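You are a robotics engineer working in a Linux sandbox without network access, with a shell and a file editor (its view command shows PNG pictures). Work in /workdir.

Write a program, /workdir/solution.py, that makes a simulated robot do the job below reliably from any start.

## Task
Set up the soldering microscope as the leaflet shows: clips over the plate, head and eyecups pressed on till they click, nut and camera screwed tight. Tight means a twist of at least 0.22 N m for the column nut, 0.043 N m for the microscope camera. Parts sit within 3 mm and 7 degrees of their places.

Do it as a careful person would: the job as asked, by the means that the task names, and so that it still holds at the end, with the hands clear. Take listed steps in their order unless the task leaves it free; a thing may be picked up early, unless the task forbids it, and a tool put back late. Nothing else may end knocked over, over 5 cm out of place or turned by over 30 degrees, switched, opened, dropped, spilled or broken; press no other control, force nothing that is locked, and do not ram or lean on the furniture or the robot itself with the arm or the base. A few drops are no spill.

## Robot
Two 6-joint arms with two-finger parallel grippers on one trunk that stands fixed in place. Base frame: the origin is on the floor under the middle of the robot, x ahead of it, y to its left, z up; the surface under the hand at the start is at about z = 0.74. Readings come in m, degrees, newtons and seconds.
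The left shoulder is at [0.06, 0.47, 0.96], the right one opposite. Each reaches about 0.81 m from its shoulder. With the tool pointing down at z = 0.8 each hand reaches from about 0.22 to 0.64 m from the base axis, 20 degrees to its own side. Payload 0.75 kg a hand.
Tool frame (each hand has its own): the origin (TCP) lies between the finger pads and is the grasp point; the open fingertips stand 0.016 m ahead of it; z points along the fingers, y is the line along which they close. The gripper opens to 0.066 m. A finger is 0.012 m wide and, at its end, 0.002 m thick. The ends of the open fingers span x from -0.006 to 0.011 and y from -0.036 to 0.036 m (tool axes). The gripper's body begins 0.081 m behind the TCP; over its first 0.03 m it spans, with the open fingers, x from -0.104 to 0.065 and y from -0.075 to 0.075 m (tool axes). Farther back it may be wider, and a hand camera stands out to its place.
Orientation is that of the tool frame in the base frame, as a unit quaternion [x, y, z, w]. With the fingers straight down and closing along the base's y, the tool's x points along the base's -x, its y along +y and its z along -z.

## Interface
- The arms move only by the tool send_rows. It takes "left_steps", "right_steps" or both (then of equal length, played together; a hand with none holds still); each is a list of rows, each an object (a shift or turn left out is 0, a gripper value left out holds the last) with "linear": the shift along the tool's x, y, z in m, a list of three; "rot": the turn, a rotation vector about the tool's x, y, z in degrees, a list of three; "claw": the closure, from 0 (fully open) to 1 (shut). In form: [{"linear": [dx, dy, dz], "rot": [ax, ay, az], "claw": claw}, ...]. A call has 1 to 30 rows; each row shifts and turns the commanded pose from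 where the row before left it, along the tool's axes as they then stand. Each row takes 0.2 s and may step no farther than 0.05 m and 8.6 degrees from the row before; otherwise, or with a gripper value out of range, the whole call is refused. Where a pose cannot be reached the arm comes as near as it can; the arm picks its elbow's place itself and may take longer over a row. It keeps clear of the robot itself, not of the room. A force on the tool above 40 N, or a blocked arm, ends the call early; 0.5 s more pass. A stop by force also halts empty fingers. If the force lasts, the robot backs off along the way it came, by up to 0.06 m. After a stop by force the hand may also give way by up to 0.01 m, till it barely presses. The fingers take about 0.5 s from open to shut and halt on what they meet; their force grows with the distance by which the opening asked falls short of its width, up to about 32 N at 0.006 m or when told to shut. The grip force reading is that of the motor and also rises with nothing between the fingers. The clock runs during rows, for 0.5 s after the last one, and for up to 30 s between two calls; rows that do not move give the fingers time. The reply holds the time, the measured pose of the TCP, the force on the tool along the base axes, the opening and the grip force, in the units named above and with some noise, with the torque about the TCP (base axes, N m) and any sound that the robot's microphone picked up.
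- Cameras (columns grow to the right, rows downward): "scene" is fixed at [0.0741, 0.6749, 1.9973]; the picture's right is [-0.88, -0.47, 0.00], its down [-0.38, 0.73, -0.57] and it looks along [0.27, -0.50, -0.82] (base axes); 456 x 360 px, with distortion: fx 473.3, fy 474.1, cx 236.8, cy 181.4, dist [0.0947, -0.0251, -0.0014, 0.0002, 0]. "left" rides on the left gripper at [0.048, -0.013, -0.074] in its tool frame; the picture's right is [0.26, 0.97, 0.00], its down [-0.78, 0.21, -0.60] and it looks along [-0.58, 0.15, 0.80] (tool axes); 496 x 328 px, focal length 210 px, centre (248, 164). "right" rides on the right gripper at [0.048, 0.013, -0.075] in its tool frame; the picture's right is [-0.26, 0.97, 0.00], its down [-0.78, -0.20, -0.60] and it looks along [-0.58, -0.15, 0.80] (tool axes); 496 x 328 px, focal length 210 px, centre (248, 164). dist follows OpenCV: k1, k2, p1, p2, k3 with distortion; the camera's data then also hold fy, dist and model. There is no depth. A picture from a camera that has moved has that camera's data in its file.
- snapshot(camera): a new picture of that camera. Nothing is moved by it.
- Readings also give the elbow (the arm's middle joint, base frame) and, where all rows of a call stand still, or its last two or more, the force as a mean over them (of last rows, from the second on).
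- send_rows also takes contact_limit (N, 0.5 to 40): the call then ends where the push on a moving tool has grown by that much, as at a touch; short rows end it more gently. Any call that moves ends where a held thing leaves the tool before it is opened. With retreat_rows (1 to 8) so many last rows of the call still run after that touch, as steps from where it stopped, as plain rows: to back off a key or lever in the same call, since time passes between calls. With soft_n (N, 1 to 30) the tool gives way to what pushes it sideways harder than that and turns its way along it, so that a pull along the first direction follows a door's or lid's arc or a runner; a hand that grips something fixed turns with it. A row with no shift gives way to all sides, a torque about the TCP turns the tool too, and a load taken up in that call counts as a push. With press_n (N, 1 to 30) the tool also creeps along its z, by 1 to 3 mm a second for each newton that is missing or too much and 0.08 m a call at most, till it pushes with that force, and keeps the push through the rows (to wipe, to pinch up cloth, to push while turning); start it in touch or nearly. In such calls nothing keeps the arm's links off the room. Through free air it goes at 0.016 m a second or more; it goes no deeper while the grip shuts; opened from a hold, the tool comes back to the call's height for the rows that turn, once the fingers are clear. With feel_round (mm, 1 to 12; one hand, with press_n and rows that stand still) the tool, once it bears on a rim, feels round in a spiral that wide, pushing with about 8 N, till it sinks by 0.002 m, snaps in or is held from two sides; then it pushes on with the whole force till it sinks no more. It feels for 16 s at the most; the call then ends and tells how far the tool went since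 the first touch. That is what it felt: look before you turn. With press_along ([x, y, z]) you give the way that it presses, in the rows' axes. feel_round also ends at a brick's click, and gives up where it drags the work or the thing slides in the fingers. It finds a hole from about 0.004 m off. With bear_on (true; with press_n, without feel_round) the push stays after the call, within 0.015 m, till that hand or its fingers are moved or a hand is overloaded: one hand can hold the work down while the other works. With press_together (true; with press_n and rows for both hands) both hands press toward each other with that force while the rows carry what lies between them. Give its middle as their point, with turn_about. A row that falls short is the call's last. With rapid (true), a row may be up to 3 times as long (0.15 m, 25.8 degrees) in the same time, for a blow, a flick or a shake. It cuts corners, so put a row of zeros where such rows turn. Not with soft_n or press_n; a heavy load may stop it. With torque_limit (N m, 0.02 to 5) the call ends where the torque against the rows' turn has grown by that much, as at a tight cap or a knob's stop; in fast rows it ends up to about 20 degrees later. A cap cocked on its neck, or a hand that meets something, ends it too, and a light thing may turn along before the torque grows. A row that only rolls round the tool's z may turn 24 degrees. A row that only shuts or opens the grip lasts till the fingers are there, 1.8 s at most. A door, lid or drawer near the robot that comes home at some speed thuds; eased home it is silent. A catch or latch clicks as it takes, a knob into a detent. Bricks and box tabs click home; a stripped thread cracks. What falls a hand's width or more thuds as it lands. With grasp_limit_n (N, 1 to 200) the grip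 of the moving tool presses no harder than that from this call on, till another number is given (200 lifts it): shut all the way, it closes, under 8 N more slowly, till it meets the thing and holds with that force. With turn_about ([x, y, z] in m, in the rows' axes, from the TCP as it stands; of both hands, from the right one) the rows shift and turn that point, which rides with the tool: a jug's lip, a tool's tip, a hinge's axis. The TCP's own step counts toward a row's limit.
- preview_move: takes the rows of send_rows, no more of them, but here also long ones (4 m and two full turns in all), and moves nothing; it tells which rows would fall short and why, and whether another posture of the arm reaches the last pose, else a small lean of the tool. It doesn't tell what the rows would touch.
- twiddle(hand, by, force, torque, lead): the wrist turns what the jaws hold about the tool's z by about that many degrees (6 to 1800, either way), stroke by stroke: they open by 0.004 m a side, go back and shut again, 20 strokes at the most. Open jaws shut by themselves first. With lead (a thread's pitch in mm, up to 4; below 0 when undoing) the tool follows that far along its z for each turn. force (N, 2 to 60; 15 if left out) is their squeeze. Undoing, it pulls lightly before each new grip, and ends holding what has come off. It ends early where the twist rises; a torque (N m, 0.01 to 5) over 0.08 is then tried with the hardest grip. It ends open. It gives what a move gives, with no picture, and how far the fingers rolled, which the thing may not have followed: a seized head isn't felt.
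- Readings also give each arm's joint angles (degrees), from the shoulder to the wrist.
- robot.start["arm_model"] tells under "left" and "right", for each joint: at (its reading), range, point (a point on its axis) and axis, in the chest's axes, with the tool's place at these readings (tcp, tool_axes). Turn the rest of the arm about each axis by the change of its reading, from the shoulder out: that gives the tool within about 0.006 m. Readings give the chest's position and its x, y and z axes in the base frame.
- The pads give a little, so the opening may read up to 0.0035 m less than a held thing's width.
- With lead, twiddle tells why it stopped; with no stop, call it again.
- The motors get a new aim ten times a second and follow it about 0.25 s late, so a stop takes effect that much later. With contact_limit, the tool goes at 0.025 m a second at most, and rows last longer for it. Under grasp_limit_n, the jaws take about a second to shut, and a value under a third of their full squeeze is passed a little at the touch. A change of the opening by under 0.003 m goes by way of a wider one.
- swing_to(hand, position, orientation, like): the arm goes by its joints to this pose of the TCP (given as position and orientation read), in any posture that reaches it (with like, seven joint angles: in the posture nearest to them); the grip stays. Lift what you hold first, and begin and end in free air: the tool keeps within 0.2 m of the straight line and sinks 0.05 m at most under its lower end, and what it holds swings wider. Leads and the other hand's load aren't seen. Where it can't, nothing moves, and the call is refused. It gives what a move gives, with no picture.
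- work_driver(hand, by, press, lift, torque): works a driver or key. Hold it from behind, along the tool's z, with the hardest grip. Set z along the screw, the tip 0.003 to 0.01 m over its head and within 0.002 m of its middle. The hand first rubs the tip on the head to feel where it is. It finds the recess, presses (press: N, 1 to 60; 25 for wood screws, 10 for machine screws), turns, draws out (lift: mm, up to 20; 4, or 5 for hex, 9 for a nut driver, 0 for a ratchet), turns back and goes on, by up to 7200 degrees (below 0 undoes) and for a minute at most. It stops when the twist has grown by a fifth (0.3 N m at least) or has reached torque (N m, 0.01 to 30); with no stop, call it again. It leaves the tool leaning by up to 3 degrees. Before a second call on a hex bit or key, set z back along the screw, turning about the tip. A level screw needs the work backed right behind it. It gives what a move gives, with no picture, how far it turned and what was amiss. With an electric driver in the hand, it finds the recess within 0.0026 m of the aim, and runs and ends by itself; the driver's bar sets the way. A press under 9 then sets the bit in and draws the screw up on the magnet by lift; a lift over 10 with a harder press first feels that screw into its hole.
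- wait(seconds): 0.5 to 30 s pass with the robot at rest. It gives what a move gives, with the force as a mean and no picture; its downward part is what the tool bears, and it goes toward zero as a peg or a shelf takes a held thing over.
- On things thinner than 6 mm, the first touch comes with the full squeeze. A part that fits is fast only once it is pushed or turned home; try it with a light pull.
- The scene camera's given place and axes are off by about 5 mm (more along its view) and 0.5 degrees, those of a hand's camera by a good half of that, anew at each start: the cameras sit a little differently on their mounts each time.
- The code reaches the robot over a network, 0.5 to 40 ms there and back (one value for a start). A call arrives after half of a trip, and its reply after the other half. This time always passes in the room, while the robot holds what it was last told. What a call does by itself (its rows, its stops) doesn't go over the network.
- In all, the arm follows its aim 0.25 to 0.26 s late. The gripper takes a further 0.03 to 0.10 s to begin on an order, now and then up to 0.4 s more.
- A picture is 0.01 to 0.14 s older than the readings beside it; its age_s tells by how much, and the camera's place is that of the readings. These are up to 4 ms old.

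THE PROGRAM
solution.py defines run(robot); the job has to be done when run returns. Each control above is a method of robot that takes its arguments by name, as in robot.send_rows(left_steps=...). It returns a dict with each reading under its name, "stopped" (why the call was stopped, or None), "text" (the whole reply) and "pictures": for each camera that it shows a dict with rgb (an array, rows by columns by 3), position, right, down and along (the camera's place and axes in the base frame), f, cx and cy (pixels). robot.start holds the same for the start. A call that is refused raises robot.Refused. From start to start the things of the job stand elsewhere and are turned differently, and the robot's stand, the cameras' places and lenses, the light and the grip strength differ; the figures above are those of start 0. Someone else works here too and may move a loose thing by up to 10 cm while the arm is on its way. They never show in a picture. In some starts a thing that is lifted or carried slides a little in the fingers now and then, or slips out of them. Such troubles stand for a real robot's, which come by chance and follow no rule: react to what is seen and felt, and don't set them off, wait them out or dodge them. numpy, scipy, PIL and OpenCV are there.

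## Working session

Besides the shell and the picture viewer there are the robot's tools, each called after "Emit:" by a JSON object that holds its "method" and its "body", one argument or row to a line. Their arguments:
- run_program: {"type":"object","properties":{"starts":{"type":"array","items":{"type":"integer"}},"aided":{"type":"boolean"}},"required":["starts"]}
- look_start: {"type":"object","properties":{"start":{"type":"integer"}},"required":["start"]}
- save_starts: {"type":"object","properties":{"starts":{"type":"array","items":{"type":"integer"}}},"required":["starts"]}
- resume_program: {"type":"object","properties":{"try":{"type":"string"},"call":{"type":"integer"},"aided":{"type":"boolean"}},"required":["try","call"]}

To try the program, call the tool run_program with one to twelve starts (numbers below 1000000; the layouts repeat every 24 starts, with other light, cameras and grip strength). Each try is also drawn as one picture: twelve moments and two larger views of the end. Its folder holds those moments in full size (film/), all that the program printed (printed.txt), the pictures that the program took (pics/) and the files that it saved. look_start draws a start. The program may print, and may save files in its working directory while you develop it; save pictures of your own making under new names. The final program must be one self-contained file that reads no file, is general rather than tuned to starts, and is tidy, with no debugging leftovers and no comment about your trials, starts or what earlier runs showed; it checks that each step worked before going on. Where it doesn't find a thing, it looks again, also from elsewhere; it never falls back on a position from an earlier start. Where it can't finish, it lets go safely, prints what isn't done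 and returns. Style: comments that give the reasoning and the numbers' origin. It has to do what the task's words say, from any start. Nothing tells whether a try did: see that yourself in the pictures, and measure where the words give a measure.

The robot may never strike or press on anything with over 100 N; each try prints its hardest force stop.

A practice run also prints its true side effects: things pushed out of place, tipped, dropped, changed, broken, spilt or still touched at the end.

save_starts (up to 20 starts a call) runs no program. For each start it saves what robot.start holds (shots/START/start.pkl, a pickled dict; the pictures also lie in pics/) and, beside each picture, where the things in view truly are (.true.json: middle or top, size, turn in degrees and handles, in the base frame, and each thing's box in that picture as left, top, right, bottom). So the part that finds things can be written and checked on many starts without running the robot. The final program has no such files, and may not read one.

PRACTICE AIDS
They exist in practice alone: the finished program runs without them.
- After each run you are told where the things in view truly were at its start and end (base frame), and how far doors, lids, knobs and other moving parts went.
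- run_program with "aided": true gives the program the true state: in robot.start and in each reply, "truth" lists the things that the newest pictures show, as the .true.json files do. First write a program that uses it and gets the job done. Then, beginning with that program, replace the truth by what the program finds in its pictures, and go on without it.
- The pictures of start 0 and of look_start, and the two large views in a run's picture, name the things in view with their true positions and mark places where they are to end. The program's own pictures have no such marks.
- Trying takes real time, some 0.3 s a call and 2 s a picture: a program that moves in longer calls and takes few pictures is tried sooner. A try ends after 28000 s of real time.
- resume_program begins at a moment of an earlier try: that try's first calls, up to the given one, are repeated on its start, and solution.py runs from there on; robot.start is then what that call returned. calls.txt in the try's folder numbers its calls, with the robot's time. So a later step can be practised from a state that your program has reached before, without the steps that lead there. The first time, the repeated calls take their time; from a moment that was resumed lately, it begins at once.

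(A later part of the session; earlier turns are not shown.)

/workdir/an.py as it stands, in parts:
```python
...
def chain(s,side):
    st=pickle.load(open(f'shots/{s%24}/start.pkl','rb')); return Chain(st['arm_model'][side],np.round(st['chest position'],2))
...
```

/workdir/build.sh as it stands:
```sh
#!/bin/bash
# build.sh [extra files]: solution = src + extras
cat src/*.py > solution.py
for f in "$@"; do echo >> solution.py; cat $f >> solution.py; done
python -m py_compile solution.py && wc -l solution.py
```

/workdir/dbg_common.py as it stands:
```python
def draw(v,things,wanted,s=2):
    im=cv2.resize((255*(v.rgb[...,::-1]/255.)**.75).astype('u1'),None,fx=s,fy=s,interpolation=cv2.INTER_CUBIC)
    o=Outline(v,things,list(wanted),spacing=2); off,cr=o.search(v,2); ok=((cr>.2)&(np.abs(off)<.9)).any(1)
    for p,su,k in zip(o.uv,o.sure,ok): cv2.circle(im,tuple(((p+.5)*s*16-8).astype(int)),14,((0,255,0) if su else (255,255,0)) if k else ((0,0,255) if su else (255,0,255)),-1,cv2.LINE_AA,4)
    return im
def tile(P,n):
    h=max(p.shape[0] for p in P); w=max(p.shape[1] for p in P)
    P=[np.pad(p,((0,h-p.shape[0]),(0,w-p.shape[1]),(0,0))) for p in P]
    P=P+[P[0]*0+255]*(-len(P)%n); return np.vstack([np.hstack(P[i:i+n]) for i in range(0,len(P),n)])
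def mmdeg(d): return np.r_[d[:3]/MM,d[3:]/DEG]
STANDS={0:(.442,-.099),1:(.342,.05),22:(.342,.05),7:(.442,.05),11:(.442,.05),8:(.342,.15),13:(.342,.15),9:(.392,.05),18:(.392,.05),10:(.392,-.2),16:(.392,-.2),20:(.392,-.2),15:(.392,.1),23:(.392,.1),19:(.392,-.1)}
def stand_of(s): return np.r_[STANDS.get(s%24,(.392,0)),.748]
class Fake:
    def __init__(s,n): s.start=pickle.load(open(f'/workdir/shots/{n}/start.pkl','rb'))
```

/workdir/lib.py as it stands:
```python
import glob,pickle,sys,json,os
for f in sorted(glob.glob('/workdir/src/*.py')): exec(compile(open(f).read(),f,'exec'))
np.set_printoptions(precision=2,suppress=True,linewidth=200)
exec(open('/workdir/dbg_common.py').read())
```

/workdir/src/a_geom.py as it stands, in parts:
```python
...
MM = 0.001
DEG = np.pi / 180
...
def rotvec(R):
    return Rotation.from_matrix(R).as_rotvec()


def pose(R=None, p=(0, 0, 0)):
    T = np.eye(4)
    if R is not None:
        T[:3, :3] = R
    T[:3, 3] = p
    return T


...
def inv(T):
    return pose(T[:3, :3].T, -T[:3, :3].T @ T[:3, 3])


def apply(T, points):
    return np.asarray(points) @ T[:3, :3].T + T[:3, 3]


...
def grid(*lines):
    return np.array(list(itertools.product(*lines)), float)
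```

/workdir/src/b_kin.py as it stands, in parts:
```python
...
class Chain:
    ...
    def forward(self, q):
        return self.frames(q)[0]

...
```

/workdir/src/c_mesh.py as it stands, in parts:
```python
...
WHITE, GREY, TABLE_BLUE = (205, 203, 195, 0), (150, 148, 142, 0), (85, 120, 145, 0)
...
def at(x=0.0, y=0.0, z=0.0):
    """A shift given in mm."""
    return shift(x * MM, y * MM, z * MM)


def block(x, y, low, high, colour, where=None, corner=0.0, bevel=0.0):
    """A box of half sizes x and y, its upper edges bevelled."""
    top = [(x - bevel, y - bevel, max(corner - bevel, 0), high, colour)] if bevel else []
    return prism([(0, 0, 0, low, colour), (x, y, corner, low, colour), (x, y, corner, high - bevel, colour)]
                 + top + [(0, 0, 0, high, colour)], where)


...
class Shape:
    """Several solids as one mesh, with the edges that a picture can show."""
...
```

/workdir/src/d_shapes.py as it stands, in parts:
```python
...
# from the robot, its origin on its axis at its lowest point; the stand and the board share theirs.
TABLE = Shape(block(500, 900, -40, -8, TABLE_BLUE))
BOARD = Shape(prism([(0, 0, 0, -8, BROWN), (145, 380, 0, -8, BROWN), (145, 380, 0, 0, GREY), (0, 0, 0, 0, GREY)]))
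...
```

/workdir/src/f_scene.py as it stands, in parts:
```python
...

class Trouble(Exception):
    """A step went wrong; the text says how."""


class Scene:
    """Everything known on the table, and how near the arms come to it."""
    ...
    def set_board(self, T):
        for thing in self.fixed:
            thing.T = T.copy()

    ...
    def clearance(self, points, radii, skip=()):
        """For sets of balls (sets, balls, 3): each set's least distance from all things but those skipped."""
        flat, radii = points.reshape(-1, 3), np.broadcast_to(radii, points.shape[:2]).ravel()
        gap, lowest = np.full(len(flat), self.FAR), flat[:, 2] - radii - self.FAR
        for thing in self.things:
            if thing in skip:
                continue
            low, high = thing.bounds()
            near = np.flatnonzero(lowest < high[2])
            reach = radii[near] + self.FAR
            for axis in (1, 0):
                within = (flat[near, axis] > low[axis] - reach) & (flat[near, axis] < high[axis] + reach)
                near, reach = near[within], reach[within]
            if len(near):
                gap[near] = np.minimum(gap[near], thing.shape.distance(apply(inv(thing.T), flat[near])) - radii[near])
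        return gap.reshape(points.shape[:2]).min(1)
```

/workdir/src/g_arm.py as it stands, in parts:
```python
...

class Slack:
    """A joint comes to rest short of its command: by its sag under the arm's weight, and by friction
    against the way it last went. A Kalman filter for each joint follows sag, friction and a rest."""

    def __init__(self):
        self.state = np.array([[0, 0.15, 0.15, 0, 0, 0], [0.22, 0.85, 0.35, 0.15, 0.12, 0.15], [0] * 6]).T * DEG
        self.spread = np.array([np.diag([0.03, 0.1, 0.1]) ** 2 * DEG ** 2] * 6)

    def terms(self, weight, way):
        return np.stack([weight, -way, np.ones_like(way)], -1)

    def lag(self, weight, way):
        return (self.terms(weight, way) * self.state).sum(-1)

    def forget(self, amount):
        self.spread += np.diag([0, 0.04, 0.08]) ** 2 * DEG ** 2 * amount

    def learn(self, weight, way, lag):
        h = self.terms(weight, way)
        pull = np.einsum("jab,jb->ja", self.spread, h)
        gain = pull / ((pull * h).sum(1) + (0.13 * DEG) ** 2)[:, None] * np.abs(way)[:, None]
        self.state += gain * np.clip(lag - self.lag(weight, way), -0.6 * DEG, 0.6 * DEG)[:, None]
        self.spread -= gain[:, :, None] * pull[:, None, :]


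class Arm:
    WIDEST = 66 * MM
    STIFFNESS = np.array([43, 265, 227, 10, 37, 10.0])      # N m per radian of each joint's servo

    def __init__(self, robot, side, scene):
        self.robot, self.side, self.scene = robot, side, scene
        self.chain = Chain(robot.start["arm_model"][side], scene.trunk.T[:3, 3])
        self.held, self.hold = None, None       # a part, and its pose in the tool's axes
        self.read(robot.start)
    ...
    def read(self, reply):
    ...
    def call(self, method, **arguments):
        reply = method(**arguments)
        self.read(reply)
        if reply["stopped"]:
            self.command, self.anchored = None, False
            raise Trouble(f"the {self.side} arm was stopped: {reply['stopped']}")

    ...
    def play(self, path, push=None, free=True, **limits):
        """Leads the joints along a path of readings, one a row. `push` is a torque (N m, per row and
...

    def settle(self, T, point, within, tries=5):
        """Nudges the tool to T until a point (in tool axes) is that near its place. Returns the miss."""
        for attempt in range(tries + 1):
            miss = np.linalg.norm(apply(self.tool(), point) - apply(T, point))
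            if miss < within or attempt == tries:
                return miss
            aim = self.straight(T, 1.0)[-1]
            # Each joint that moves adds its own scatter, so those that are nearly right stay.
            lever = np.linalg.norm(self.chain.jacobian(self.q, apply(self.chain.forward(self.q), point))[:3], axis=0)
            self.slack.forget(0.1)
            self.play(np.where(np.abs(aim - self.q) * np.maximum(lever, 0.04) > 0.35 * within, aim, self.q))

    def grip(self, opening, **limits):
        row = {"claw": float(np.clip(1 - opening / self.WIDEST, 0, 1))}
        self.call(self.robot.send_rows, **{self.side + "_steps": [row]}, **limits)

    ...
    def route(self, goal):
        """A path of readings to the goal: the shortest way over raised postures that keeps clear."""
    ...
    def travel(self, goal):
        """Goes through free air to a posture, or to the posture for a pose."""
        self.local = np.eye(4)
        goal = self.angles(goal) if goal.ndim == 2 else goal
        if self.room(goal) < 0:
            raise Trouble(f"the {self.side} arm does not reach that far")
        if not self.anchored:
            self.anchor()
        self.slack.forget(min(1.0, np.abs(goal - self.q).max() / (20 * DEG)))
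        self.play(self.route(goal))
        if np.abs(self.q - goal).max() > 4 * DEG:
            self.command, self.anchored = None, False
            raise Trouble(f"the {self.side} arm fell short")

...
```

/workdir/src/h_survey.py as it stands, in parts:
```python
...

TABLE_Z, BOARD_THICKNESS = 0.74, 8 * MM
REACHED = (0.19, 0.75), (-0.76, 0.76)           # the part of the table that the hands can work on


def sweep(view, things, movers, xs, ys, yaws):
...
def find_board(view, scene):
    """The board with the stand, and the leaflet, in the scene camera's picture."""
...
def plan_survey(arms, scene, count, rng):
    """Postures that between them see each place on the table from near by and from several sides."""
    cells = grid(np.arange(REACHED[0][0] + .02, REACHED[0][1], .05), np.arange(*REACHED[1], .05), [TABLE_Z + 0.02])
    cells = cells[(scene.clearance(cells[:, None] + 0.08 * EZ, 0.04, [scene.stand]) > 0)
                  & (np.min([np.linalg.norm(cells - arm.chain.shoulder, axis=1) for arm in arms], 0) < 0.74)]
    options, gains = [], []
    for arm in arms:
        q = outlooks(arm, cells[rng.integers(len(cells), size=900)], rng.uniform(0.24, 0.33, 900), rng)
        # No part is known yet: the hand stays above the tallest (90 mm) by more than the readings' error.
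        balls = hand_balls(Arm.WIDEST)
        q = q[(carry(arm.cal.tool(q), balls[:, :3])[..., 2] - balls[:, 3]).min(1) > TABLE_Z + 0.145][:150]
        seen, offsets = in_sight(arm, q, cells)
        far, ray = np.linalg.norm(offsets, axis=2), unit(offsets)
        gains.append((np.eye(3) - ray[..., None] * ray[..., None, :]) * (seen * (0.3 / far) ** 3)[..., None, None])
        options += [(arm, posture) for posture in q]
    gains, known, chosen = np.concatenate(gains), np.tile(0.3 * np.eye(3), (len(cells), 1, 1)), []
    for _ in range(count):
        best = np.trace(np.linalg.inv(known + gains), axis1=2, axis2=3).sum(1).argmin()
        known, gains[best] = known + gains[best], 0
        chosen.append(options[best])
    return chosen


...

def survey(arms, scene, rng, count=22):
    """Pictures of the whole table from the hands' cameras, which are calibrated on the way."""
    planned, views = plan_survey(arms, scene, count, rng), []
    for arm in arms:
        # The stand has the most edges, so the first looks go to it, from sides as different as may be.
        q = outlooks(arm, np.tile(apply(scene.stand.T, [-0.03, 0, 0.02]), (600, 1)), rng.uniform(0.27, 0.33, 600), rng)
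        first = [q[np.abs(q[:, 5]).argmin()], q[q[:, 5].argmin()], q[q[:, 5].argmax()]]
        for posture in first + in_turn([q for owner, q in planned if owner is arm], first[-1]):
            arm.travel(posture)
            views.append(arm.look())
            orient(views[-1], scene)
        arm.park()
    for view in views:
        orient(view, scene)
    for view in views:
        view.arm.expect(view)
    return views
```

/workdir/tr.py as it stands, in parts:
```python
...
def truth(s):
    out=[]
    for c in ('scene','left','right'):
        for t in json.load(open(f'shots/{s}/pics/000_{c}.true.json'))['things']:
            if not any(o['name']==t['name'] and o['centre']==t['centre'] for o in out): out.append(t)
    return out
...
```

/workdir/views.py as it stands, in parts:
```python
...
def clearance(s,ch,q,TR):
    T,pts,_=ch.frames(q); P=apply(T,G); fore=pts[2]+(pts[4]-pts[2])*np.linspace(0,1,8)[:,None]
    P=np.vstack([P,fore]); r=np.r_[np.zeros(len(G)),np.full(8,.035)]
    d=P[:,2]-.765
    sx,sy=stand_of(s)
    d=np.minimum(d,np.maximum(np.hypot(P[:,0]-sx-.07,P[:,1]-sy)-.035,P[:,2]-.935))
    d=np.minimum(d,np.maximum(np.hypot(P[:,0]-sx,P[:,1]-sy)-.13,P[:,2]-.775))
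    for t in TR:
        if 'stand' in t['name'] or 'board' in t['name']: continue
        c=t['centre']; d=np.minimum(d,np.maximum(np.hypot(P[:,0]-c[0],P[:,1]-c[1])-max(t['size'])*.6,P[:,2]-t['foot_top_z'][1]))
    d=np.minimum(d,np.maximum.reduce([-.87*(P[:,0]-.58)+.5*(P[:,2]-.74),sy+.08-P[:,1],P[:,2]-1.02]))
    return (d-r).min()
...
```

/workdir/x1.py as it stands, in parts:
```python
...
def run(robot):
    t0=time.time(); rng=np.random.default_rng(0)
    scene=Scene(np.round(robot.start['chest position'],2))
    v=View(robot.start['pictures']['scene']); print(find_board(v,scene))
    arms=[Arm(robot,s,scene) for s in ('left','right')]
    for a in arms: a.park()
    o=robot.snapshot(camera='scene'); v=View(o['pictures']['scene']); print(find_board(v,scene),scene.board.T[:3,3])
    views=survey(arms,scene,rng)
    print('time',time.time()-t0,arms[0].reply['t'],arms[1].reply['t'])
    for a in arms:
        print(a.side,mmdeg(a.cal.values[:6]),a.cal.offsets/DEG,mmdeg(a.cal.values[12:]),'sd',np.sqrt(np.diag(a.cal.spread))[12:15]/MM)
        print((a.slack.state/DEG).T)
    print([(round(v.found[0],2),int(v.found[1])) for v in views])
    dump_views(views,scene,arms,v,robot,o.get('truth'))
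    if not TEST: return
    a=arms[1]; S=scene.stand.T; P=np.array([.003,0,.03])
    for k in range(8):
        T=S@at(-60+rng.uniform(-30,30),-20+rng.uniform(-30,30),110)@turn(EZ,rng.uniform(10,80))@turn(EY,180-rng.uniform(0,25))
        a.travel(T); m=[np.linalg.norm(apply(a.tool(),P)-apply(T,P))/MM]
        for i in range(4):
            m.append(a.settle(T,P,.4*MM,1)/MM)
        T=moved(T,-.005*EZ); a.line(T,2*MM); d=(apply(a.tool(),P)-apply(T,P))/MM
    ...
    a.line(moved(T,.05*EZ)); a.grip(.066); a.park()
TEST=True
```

View /workdir/v/a.png

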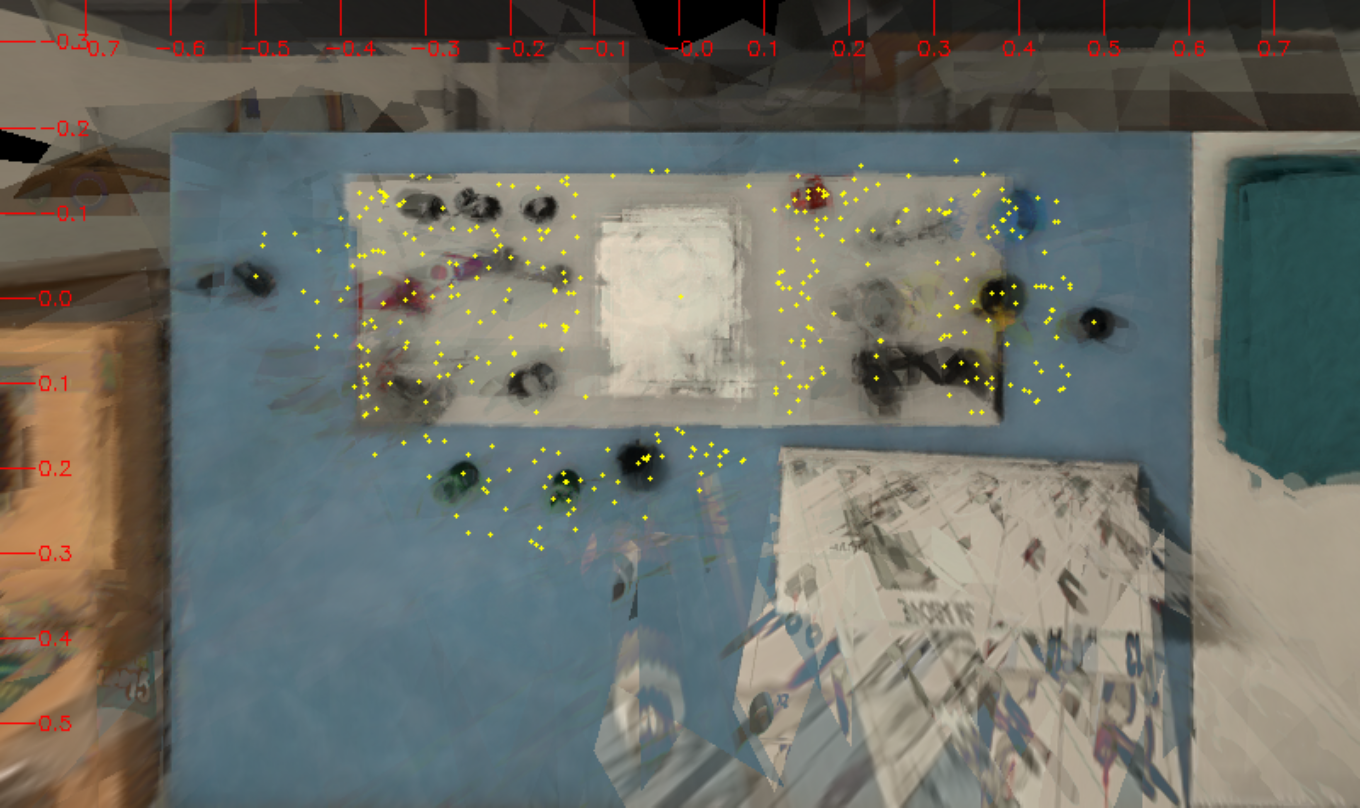

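```bash
cd /workdir; python - <<'E'
import re
def sub(f,a,b):
    s=open(f).read(); assert a in s,(f,a); open(f,'w').write(s.replace(a,b))
sub('src/d_shapes.py','TABLE = Shape(block(500, 900, -40, -8, TABLE_BLUE))','TABLE = Shape(block(400, 600, -40, -8, TABLE_BLUE, at(205)))')
sub('src/f_scene.py','''        gap, lowest = np.full(len(flat), self.FAR), flat[:, 2] - radii - self.FAR
''','''        gap, lowest = np.full(len(flat), self.FAR), flat[:, 2] - radii - self.FAR
        if self.table not in skip:              # other furniture adjoins the table at the same height
            gap = np.minimum(gap, flat[:, 2] - radii - TABLE_Z)
''')
sub('src/f_scene.py','class Trouble','TABLE_Z, BOARD_THICKNESS = 0.74, 8 * MM\n\n\nclass Trouble')
sub('src/h_survey.py','''TABLE_Z, BOARD_THICKNESS = 0.74, 8 * MM
REACHED = (0.19, 0.75), (-0.76, 0.76)           # the part of the table that the hands can work on
''','''WORK_X, WORK_Y = (-0.19, 0.38), (-0.59, 0.59)           # the bench within the arms' reach, in the board's axes
''')
sub('src/h_survey.py','''    cells = grid(np.arange(REACHED[0][0] + .02, REACHED[0][1], .05), np.arange(*REACHED[1], .05), [TABLE_Z + 0.02])
''','''    cells = apply(scene.board.T, grid(np.arange(*WORK_X, .045)[:-1] + .03, np.arange(*WORK_Y, .045)[:-2] + .05, [0.02]))
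''')
sub('src/h_survey.py','count=22','count=20')
from tr import truth
exec(open('lib.py').read())
for s in range(24):
    for t in truth(s):
        p=np.array(t['centre'])-stand_of(s)
        if t['foot_top_z'][0]>.751 or (abs(p[1])<.1 and abs(p[0])<.12): print(s,t)
E
./build.sh dbg_common.py x1.py
```

```text
10 {'name': 'microscope stand', 'centre': [0.392, -0.199, 0.84], 'size': [0.16, 0.22, 0.185], 'yaw': -90.0, 'tilt': 0, 'foot_top_z': [0.748, 0.932], 'box': [203, 135, 273, 206]}
13 {'name': 'microscope stand', 'centre': [0.342, 0.151, 0.84], 'size': [0.16, 0.22, 0.185], 'yaw': -90.0, 'tilt': 0, 'foot_top_z': [0.748, 0.932], 'box': [199, 98, 288, 188]}
16 {'name': 'microscope stand', 'centre': [0.392, -0.199, 0.84], 'size': [0.16, 0.22, 0.185], 'yaw': -90.0, 'tilt': 0, 'foot_top_z': [0.748, 0.932], 'box': [204, 145, 274, 219]}
16 {'name': 'microscope board', 'centre': [0.392, -0.199, 0.751], 'size': [0.76, 0.29, 0.022], 'yaw': -90.0, 'tilt': 0, 'foot_top_z': [0.74, 0.762], 'box': [129, 110, 393, 337]}
17 {'name': 'microscope stand', 'centre': [0.392, 0.001, 0.84], 'size': [0.16, 0.22, 0.185], 'yaw': -90.0, 'tilt': 0, 'foot_top_z': [0.748, 0.932], 'box': [232, 148, 307, 219]}
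18 {'name': 'microscope stand', 'centre': [0.392, 0.051, 0.84], 'size': [0.16, 0.22, 0.185], 'yaw': -90.0, 'tilt': 0, 'foot_top_z': [0.748, 0.932], 'box': [197, 157, 267, 237]}
20 {'name': 'microscope stand', 'centre': [0.392, -0.199, 0.84], 'size': [0.16, 0.22, 0.185], 'yaw': -90.0, 'tilt': 0, 'foot_top_z': [0.748, 0.932], 'box': [215, 150, 266, 218]}
1230 solution.py
```

Emit:
{"method": "run_program", "body": {
  "starts": [0],
  "aided": true
}}

```text
start 0: the program ran to its end; ended at 208 s after 159 calls; force stops 0; side effects: none; picture: runs/012_start0/film.png
truly, at the start (base frame, m): stage plate middle [0.343, 0.288, 0.751], turned -151.0 degrees; stage clip middle [0.363, 0.128, 0.753], turned -27.0 degrees; stage clip middle [0.338, 0.194, 0.753], turned 12.0 degrees; long spacer middle [0.519, 0.232, 0.785], turned 133.0 degrees; focus arm middle [0.494, 0.136, 0.773], turned -90.0 degrees; red collar middle [0.325, 0.052, 0.754], turned -173.0 degrees; ring light middle [0.438, 0.267, 0.762], turned -145.0 degrees; zoom body middle [0.636, -0.149, 0.785], turned -61.0 degrees; eyepiece middle [0.414, -0.236, 0.773], turned -5.0 degrees; eyepiece middle [0.417, -0.599, 0.755], turned -38.0 degrees; camera adapter middle [0.394, -0.298, 0.776], turned -173.0 degrees; column nut middle [0.471, 0.387, 0.748], turned 69.0 degrees; microscope head middle [0.54, -0.407, 0.784], turned -126.0 degrees; eyecup middle [0.659, -0.234, 0.748], turned 129.0 degrees; eyecup middle [0.649, -0.354, 0.748], turned -164.0 degrees; microscope camera middle [0.437, -0.412, 0.769], turned 76.0 degrees
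truly, at the end (base frame, m): stage plate middle [0.343, 0.288, 0.751], turned -151.0 degrees; stage clip middle [0.363, 0.128, 0.753], turned -27.0 degrees; stage clip middle [0.338, 0.194, 0.753], turned 12.0 degrees; long spacer middle [0.519, 0.232, 0.785], turned 133.0 degrees; focus arm middle [0.494, 0.136, 0.773], turned -90.0 degrees; red collar middle [0.325, 0.052, 0.754], turned -173.0 degrees; ring light middle [0.438, 0.267, 0.762], turned -145.0 degrees; zoom body middle [0.636, -0.149, 0.785], turned -61.0 degrees; eyepiece middle [0.414, -0.236, 0.773], turned -5.0 degrees; eyepiece middle [0.417, -0.599, 0.755], turned -38.0 degrees; camera adapter middle [0.394, -0.298, 0.776], turned -173.0 degrees; column nut middle [0.471, 0.387, 0.748], turned 69.0 degrees; microscope head middle [0.54, -0.407, 0.784], turned -126.0 degrees; eyecup middle [0.659, -0.234, 0.748], turned 129.0 degrees; eyecup middle [0.649, -0.354, 0.748], turned -164.0 degrees; microscope camera middle [0.437, -0.412, 0.769], turned 76.0 degrees
), (np.float64(0.9), 944), (np.float64(0.36), 66), (np.float64(0.92), 424), (np.float64(0.0), 0), (np.float64(0.87), 725), (np.float64(0.85), 875), (np.float64(0.86), 727), (np.float64(0.87), 797), (np.float64(0.87), 819), (np.float64(0.88), 1009), (np.float64(0.87), 415), (np.float64(0.85), 385)]
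settle [1.78 1.58 1.23 1.56 1.43] [-1.75 -1.73 -4.09] [-1.35  0.48 -2.28]
settle [2.2  1.75 2.85 0.83 2.87] [ 0.04 -0.53 -1.29] [-0.39 -0.66 -1.54]
settle [3.53 3.62 1.26 1.46 0.2 ] [0.3  0.09 0.44] [-0.19  0.47  0.36]
settle [1.35 1.16 0.61 0.84 0.93] [ 0.43 -1.79 -2.61] [-0.37 -1.49 -0.88]
settle [1.05 0.9  1.31 1.28 1.  ] [-0.89  0.47 -0.16] [-0.26  0.51 -0.44]
settle [2.07 2.17 1.55 2.06 0.73] [ 0.12 -0.27  0.33] [0.31 0.5  1.2 ]
settle [1.38 1.17 1.   1.15 1.5 ] [-0.34  0.5   0.67] [0.52 0.89 1.35]
settle [2.24 1.81 1.51 1.13 0.99] [-0.04  1.05 -0.06] [-0.19  0.69  1.29]
grip 0.05 0.05 0.0 172.2
grip 0.04 0.0399 0.1 173.2
grip 0.03 0.0299 0.0 174.1
grip 0.01 0.0098 0.2 175.0
grip 0 0.0 25.0 175.7
down 41.52516986820154 [-59.6  -55.37  40.5 ]
down 39.52516986820154 [-60.14 -56.4   36.98]
down 37.52516986820154 [-59.68 -55.35  37.31]
down 35.52516986820153 [-59.96 -54.91  35.32]
down 33.52516986820153 [-59.21 -54.69  32.7 ]
down 31.52516986820153 [-58.93 -54.97  30.89]
down 29.525169868201527 [-59.35 -54.56  29.08]
down 27.525169868201527 [-59.87 -54.99  26.68]
down 25.525169868201523 [-59.05 -54.42  25.19]
down 23.525169868201523 [-59.38 -54.7   22.78]
down 21.52516986820152 [-60.45 -55.64  20.54]
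down 19.52516986820152 [-60.45 -55.64  20.44]
down 17.525169868201516 [-60.35 -55.54  20.44]
push 0 [-60.19 -55.47  20.52] [-0.09  0.04 -0.11  0.28  0.14 -0.4 ] [-0.43, 0.05, -1.3] [ 1.48  0.92  2.52 -0.9   1.13  0.08]
push 5 [-60.44 -56.75  20.55] [-0.05 -0.   -0.06 -0.17  0.37 -0.02] [3.88, 3.55, -2.77] [ 1.8   1.07  2.7  -0.94  1.3   0.14]
push 10 [-60.52 -56.82  20.56] [-0.03 -0.07  0.07 -0.24  0.19  0.01] [0.09, 0.25, 10.09] [ 1.91  1.07  2.77 -0.93  1.38  0.1 ]
push 20 [-60.33 -56.77  20.34] [-0.    0.16 -0.38 -0.38  0.82  0.07] [-7.35, -6.57, 27.63] [ 1.41  0.79  2.51 -0.83  1.16  0.1 ]
push 30 [-60.41 -57.03  20.46] [ 0.    0.07 -0.2  -0.44  0.63  0.08] [7.88, 8.49, 21.39] [ 1.42  0.93  2.2  -0.79  1.13  0.09]
push 10 [-60.54 -56.91  20.55] [-0.09 -0.09  0.13 -0.04  0.12 -0.32] [4.48, 4.91, 5.63] [ 2.02  1.39  2.96 -1.03  1.44  0.12]
push 0 [-58.25 -54.36  20.64] [-0.08  0.29 -0.62  0.    0.32 -0.07] [-5.3, -4.98, 3.45] [ 1.05  0.17  1.4  -0.56  0.82  0.17]
```

```bash
cd /workdir; cat > x2.py <<'E'
import pickle
np.set_printoptions(precision=2,suppress=True,linewidth=200)
def run(robot):
    scene=Scene(np.round(robot.start['chest position'],2)); scene.set_board(pose(None,stand_of(0)))
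    a=Arm(robot,'right',scene); q0=np.array([20,15,85,5,70,10])*DEG
    a.travel(q0); out={}
    def swing(c):
        T=a.chain.forward(c); a.call(robot.swing_to,hand='right',position=T[:3,3].tolist(),orientation=Rotation.from_matrix(T[:3,:3]).as_quat().tolist()); a.command=c
    def rows(c,n=1,still=0,**kw):
        al=a.chain.forward(np.linspace(a.command,c,n+1)); R=[{"linear":D[:3,3].tolist(),"rot":(rotvec(D[:3,:3])/DEG).tolist()} for D in [inv(x)@y for x,y in zip(al,al[1:])]]
        a.call(robot.send_rows,right_steps=R+[{}]*still,**kw); a.command=c
    d=np.array([1,1,-1,1,-1,1])*DEG
    for name,f in (('swing',swing),('row',rows),('row+still',lambda c:rows(c,1,3)),('row5',lambda c:rows(c,5)),('contact',lambda c:rows(c,1,contact_limit=30))):
        swing(q0-3*d); L=[]
        for u in np.r_[np.arange(0,4,.4),np.arange(4,-1,-.4)]:
            f(q0+u*d); L.append(np.r_[u,(a.q-a.command)/DEG,a.reply['t']])
        L=np.array(L); out[name]=L; print(name,'up',L[1:11,1:7].mean(0),L[1:11,1:7].std(0),'down',L[-7:,1:7].mean(0),L[-7:,1:7].std(0),'dt',np.diff(L[:,7]).mean())
    for k in range(5): a.call(robot.send_rows,right_steps=[{}]); print('zero',(a.q-a.command)/DEG)
    for k in range(5): a.grip(.05+.01*(k%2)); print('claw',(a.q-a.command)/DEG)
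    for k in range(6): a.call(robot.send_rows,right_steps=[{'linear':[0,0,1e-5]}]); print('tiny',(a.q-a.command)/DEG)
    for k in range(6): swing(a.command); print('swing same',(a.q-a.command)/DEG)
    pickle.dump(out,open('out.pkl','wb'))
E
./build.sh dbg_common.py x2.py
```

```text
1211 solution.py
```

Emit:
{"method": "run_program", "body": {
  "starts": [0],
  "aided": true
}}

```text
start 0: the program ran to its end; ended at 140 s after 144 calls; force stops 0; side effects: none; picture: runs/013_start0/film.png
truly, at the start (base frame, m): stage plate middle [0.343, 0.288, 0.751], turned -151.0 degrees; stage clip middle [0.363, 0.128, 0.753], turned -27.0 degrees; stage clip middle [0.338, 0.194, 0.753], turned 12.0 degrees; long spacer middle [0.519, 0.232, 0.785], turned 133.0 degrees; focus arm middle [0.494, 0.136, 0.773], turned -90.0 degrees; red collar middle [0.325, 0.052, 0.754], turned -173.0 degrees; ring light middle [0.438, 0.267, 0.762], turned -145.0 degrees; zoom body middle [0.636, -0.149, 0.785], turned -61.0 degrees; eyepiece middle [0.414, -0.236, 0.773], turned -5.0 degrees; eyepiece middle [0.417, -0.599, 0.755], turned -38.0 degrees; camera adapter middle [0.394, -0.298, 0.776], turned -173.0 degrees; column nut middle [0.471, 0.387, 0.748], turned 69.0 degrees; microscope head middle [0.54, -0.407, 0.784], turned -126.0 degrees; eyecup middle [0.659, -0.234, 0.748], turned 129.0 degrees; eyecup middle [0.649, -0.354, 0.748], turned -164.0 degrees; microscope camera middle [0.437, -0.412, 0.769], turned 76.0 degrees
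truly, at the end (base frame, m): stage plate middle [0.343, 0.288, 0.751], turned -151.0 degrees; stage clip middle [0.363, 0.128, 0.753], turned -27.0 degrees; stage clip middle [0.338, 0.194, 0.753], turned 12.0 degrees; long spacer middle [0.519, 0.232, 0.785], turned 133.0 degrees; focus arm middle [0.494, 0.136, 0.773], turned -90.0 degrees; red collar middle [0.325, 0.052, 0.754], turned -173.0 degrees; ring light middle [0.438, 0.267, 0.762], turned -145.0 degrees; zoom body middle [0.636, -0.149, 0.785], turned -61.0 degrees; eyepiece middle [0.414, -0.236, 0.773], turned -5.0 degrees; eyepiece middle [0.417, -0.599, 0.755], turned -38.0 degrees; camera adapter middle [0.394, -0.298, 0.776], turned -173.0 degrees; column nut middle [0.471, 0.387, 0.748], turned 69.0 degrees; microscope head middle [0.54, -0.407, 0.784], turned -126.0 degrees; eyecup middle [0.659, -0.234, 0.748], turned 129.0 degrees; eyecup middle [0.649, -0.354, 0.748], turned -164.0 degrees; microscope camera middle [0.437, -0.412, 0.769], turned 76.0 degrees
swing up [-0.1   0.3   0.74 -0.23  0.36 -0.14] [0.07 0.1  0.15 0.11 0.19 0.16] down [ 0.12  1.77  0.17  0.15 -0.22  0.19] [0.1  0.07 0.14 0.16 0.22 0.2 ] dt 0.7272727272727273
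row up [-0.08  0.04  1.03 -0.25  0.25 -0.12] [0.06 0.15 0.19 0.1  0.17 0.2 ] down [ 0.16  1.81  0.13  0.21 -0.22  0.27] [0.12 0.18 0.22 0.13 0.17 0.16] dt 0.7227272727272727
row+still up [-0.14  0.25  0.8  -0.22  0.22 -0.15] [0.08 0.15 0.18 0.11 0.23 0.17] down [ 0.11  1.64  0.3   0.12 -0.17  0.18] [0.07 0.08 0.1  0.14 0.13 0.23] dt 1.313636363636364
row5 up [-0.05  0.33  0.58 -0.32  0.47 -0.05] [0.12 0.09 0.13 0.17 0.19 0.21] down [ 0.06  1.78  0.25  0.3  -0.04  0.14] [0.07 0.07 0.13 0.16 0.09 0.09] dt 1.5136363636363634
contact up [-0.18  0.38  0.69 -0.18  0.29 -0.25] [0.09 0.1  0.18 0.09 0.23 0.12] down [ 0.13  1.81  0.15  0.04 -0.2   0.16] [0.1  0.15 0.23 0.13 0.26 0.25] dt 0.7545454545454543
zero [ 0.07  1.97 -0.15  0.01  0.07  0.09]
zero [ 0.06  1.96 -0.16  0.01  0.08  0.08]
zero [ 0.07  1.94 -0.14  0.01  0.09  0.08]
zero [ 0.06  1.91 -0.12  0.01  0.1   0.07]
zero [ 0.06  1.89 -0.09  0.01  0.09  0.08]
claw [-0.05  1.74  0.12  0.15  0.01 -0.08]
claw [-0.03  1.74  0.1   0.02  0.06 -0.02]
claw [-0.05  1.72  0.1   0.03  0.07 -0.04]
claw [-0.03  1.72  0.04 -0.1   0.16  0.02]
claw [-0.16  1.69  0.08  0.16  0.11 -0.3 ]
tiny [-0.16  1.67  0.1   0.16  0.12 -0.29]
tiny [-0.17  1.65  0.09  0.16  0.14 -0.31]
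tiny [-0.17  1.63  0.11  0.16  0.15 -0.3 ]
tiny [-0.17  1.63  0.09  0.16  0.16 -0.3 ]
tiny [-0.13  1.52  0.23  0.13  0.01 -0.26]
tiny [-0.14  1.51  0.23  0.13  0.03 -0.27]
swing same [-0.14  1.49  0.24  0.13  0.04 -0.27]
swing same [-0.13  1.47  0.27  0.13  0.03 -0.27]
swing same [-0.13  1.47  0.26  0.13  0.04 -0.26]
swing same [-0.14  1.44  0.37  0.13 -0.05 -0.28]
swing same [-0.13  1.43  0.4   0.13 -0.05 -0.27]
swing same [-0.16  1.46  0.38  0.14 -0.07 -0.3 ]
```

```bash
cd /workdir; cat > ed.py <<'E'
def sub(f,a,b,n=1):
    f=f if '/' in f or f.endswith('.py') else [x for x in __import__('glob').glob('/workdir/src/*.py') if x.split('/')[-1].startswith(f+'_')][0]
    s=open(f).read(); assert s.count(a)>=1,(f,a); assert n==0 or s.count(a)==n,(f,a,s.count(a)); open(f,'w').write(s.replace(a,b))
def cut(f,a,b,new=''):
    f=f if '/' in f or f.endswith('.py') else [x for x in __import__('glob').glob('/workdir/src/*.py') if x.split('/')[-1].startswith(f+'_')][0]
    s=open(f).read(); i=s.index(a); j=s.index(b,i+1) if b else len(s); open(f,'w').write(s[:i]+new+s[j:])
E
python - <<'E'
from ed import *
cut('g','class Slack:','class Arm:','''class Slack:
    """A joint comes to rest short of its command: by its sag under the arm's weight, and by friction
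    against the way it last went. A Kalman filter for each joint follows sag, friction and a rest,
    beginning with the values that slow sweeps of the joints give."""

    SCATTER = np.array([0.1, 0.13, 0.18, 0.14, 0.19, 0.18]) * DEG       # what no model foretells of one move

    def __init__(self):
        self.state = np.array([[0, 0.157, 0.157, 0, 0, 0], [0.17, 0.78, 0.3, 0.2, 0.2, 0.18], [0] * 6]).T * DEG
        self.spread = np.array([np.diag([0.01, 0.04 + 0.1 * half / DEG, 0.05]) ** 2 * DEG ** 2 for half in self.state[:, 1]])

    def terms(self, weight, way):
        loaded = np.where(np.arange(6) == 1, 0.55 + 0.07 * np.abs(weight), 1)       # the shoulder rubs more under load
        return np.stack([weight, -way * loaded, np.ones_like(way)], -1)

    def lag(self, weight, way):
        return (self.terms(weight, way) * self.state).sum(-1)

    def forget(self, amount):
        """In another posture, or with another load, the rest is another."""
        self.state[:, 2] *= 1 - amount / 2
        self.spread += np.diag([0, 0.015, 0.06]) ** 2 * DEG ** 2 * amount

    def learn(self, weight, way, lag):
        h = self.terms(weight, way)
        pull = np.einsum("jab,jb->ja", self.spread, h)
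        gain = pull / ((pull * h).sum(1) + self.SCATTER ** 2)[:, None] * np.abs(way)[:, None]
        self.state += gain * np.clip(lag - self.lag(weight, way), -0.5 * DEG, 0.5 * DEG)[:, None]
        self.spread -= gain[:, :, None] * pull[:, None, :]


''')
cut('g','    def settle(','    def grip(')
sub('g','        self.play(self.route(goal))','        self.play(self.route(goal), free=False)')
sub('x1.py','TEST=True','TEST=False')
sub('x1.py',"    print([(round(v.found[0],2),int(v.found[1])) for v in views])\n","")
sub('x1.py',"        print((a.slack.state/DEG).T)\n","")
sub('x1.py',"; print(find_board(v,scene))","; find_board(v,scene)")
sub('x1.py',"print(find_board(v,scene),scene.board.T[:3,3])","find_board(v,scene)")
E
./build.sh dbg_common.py x1.py
```

```text
1222 solution.py
```

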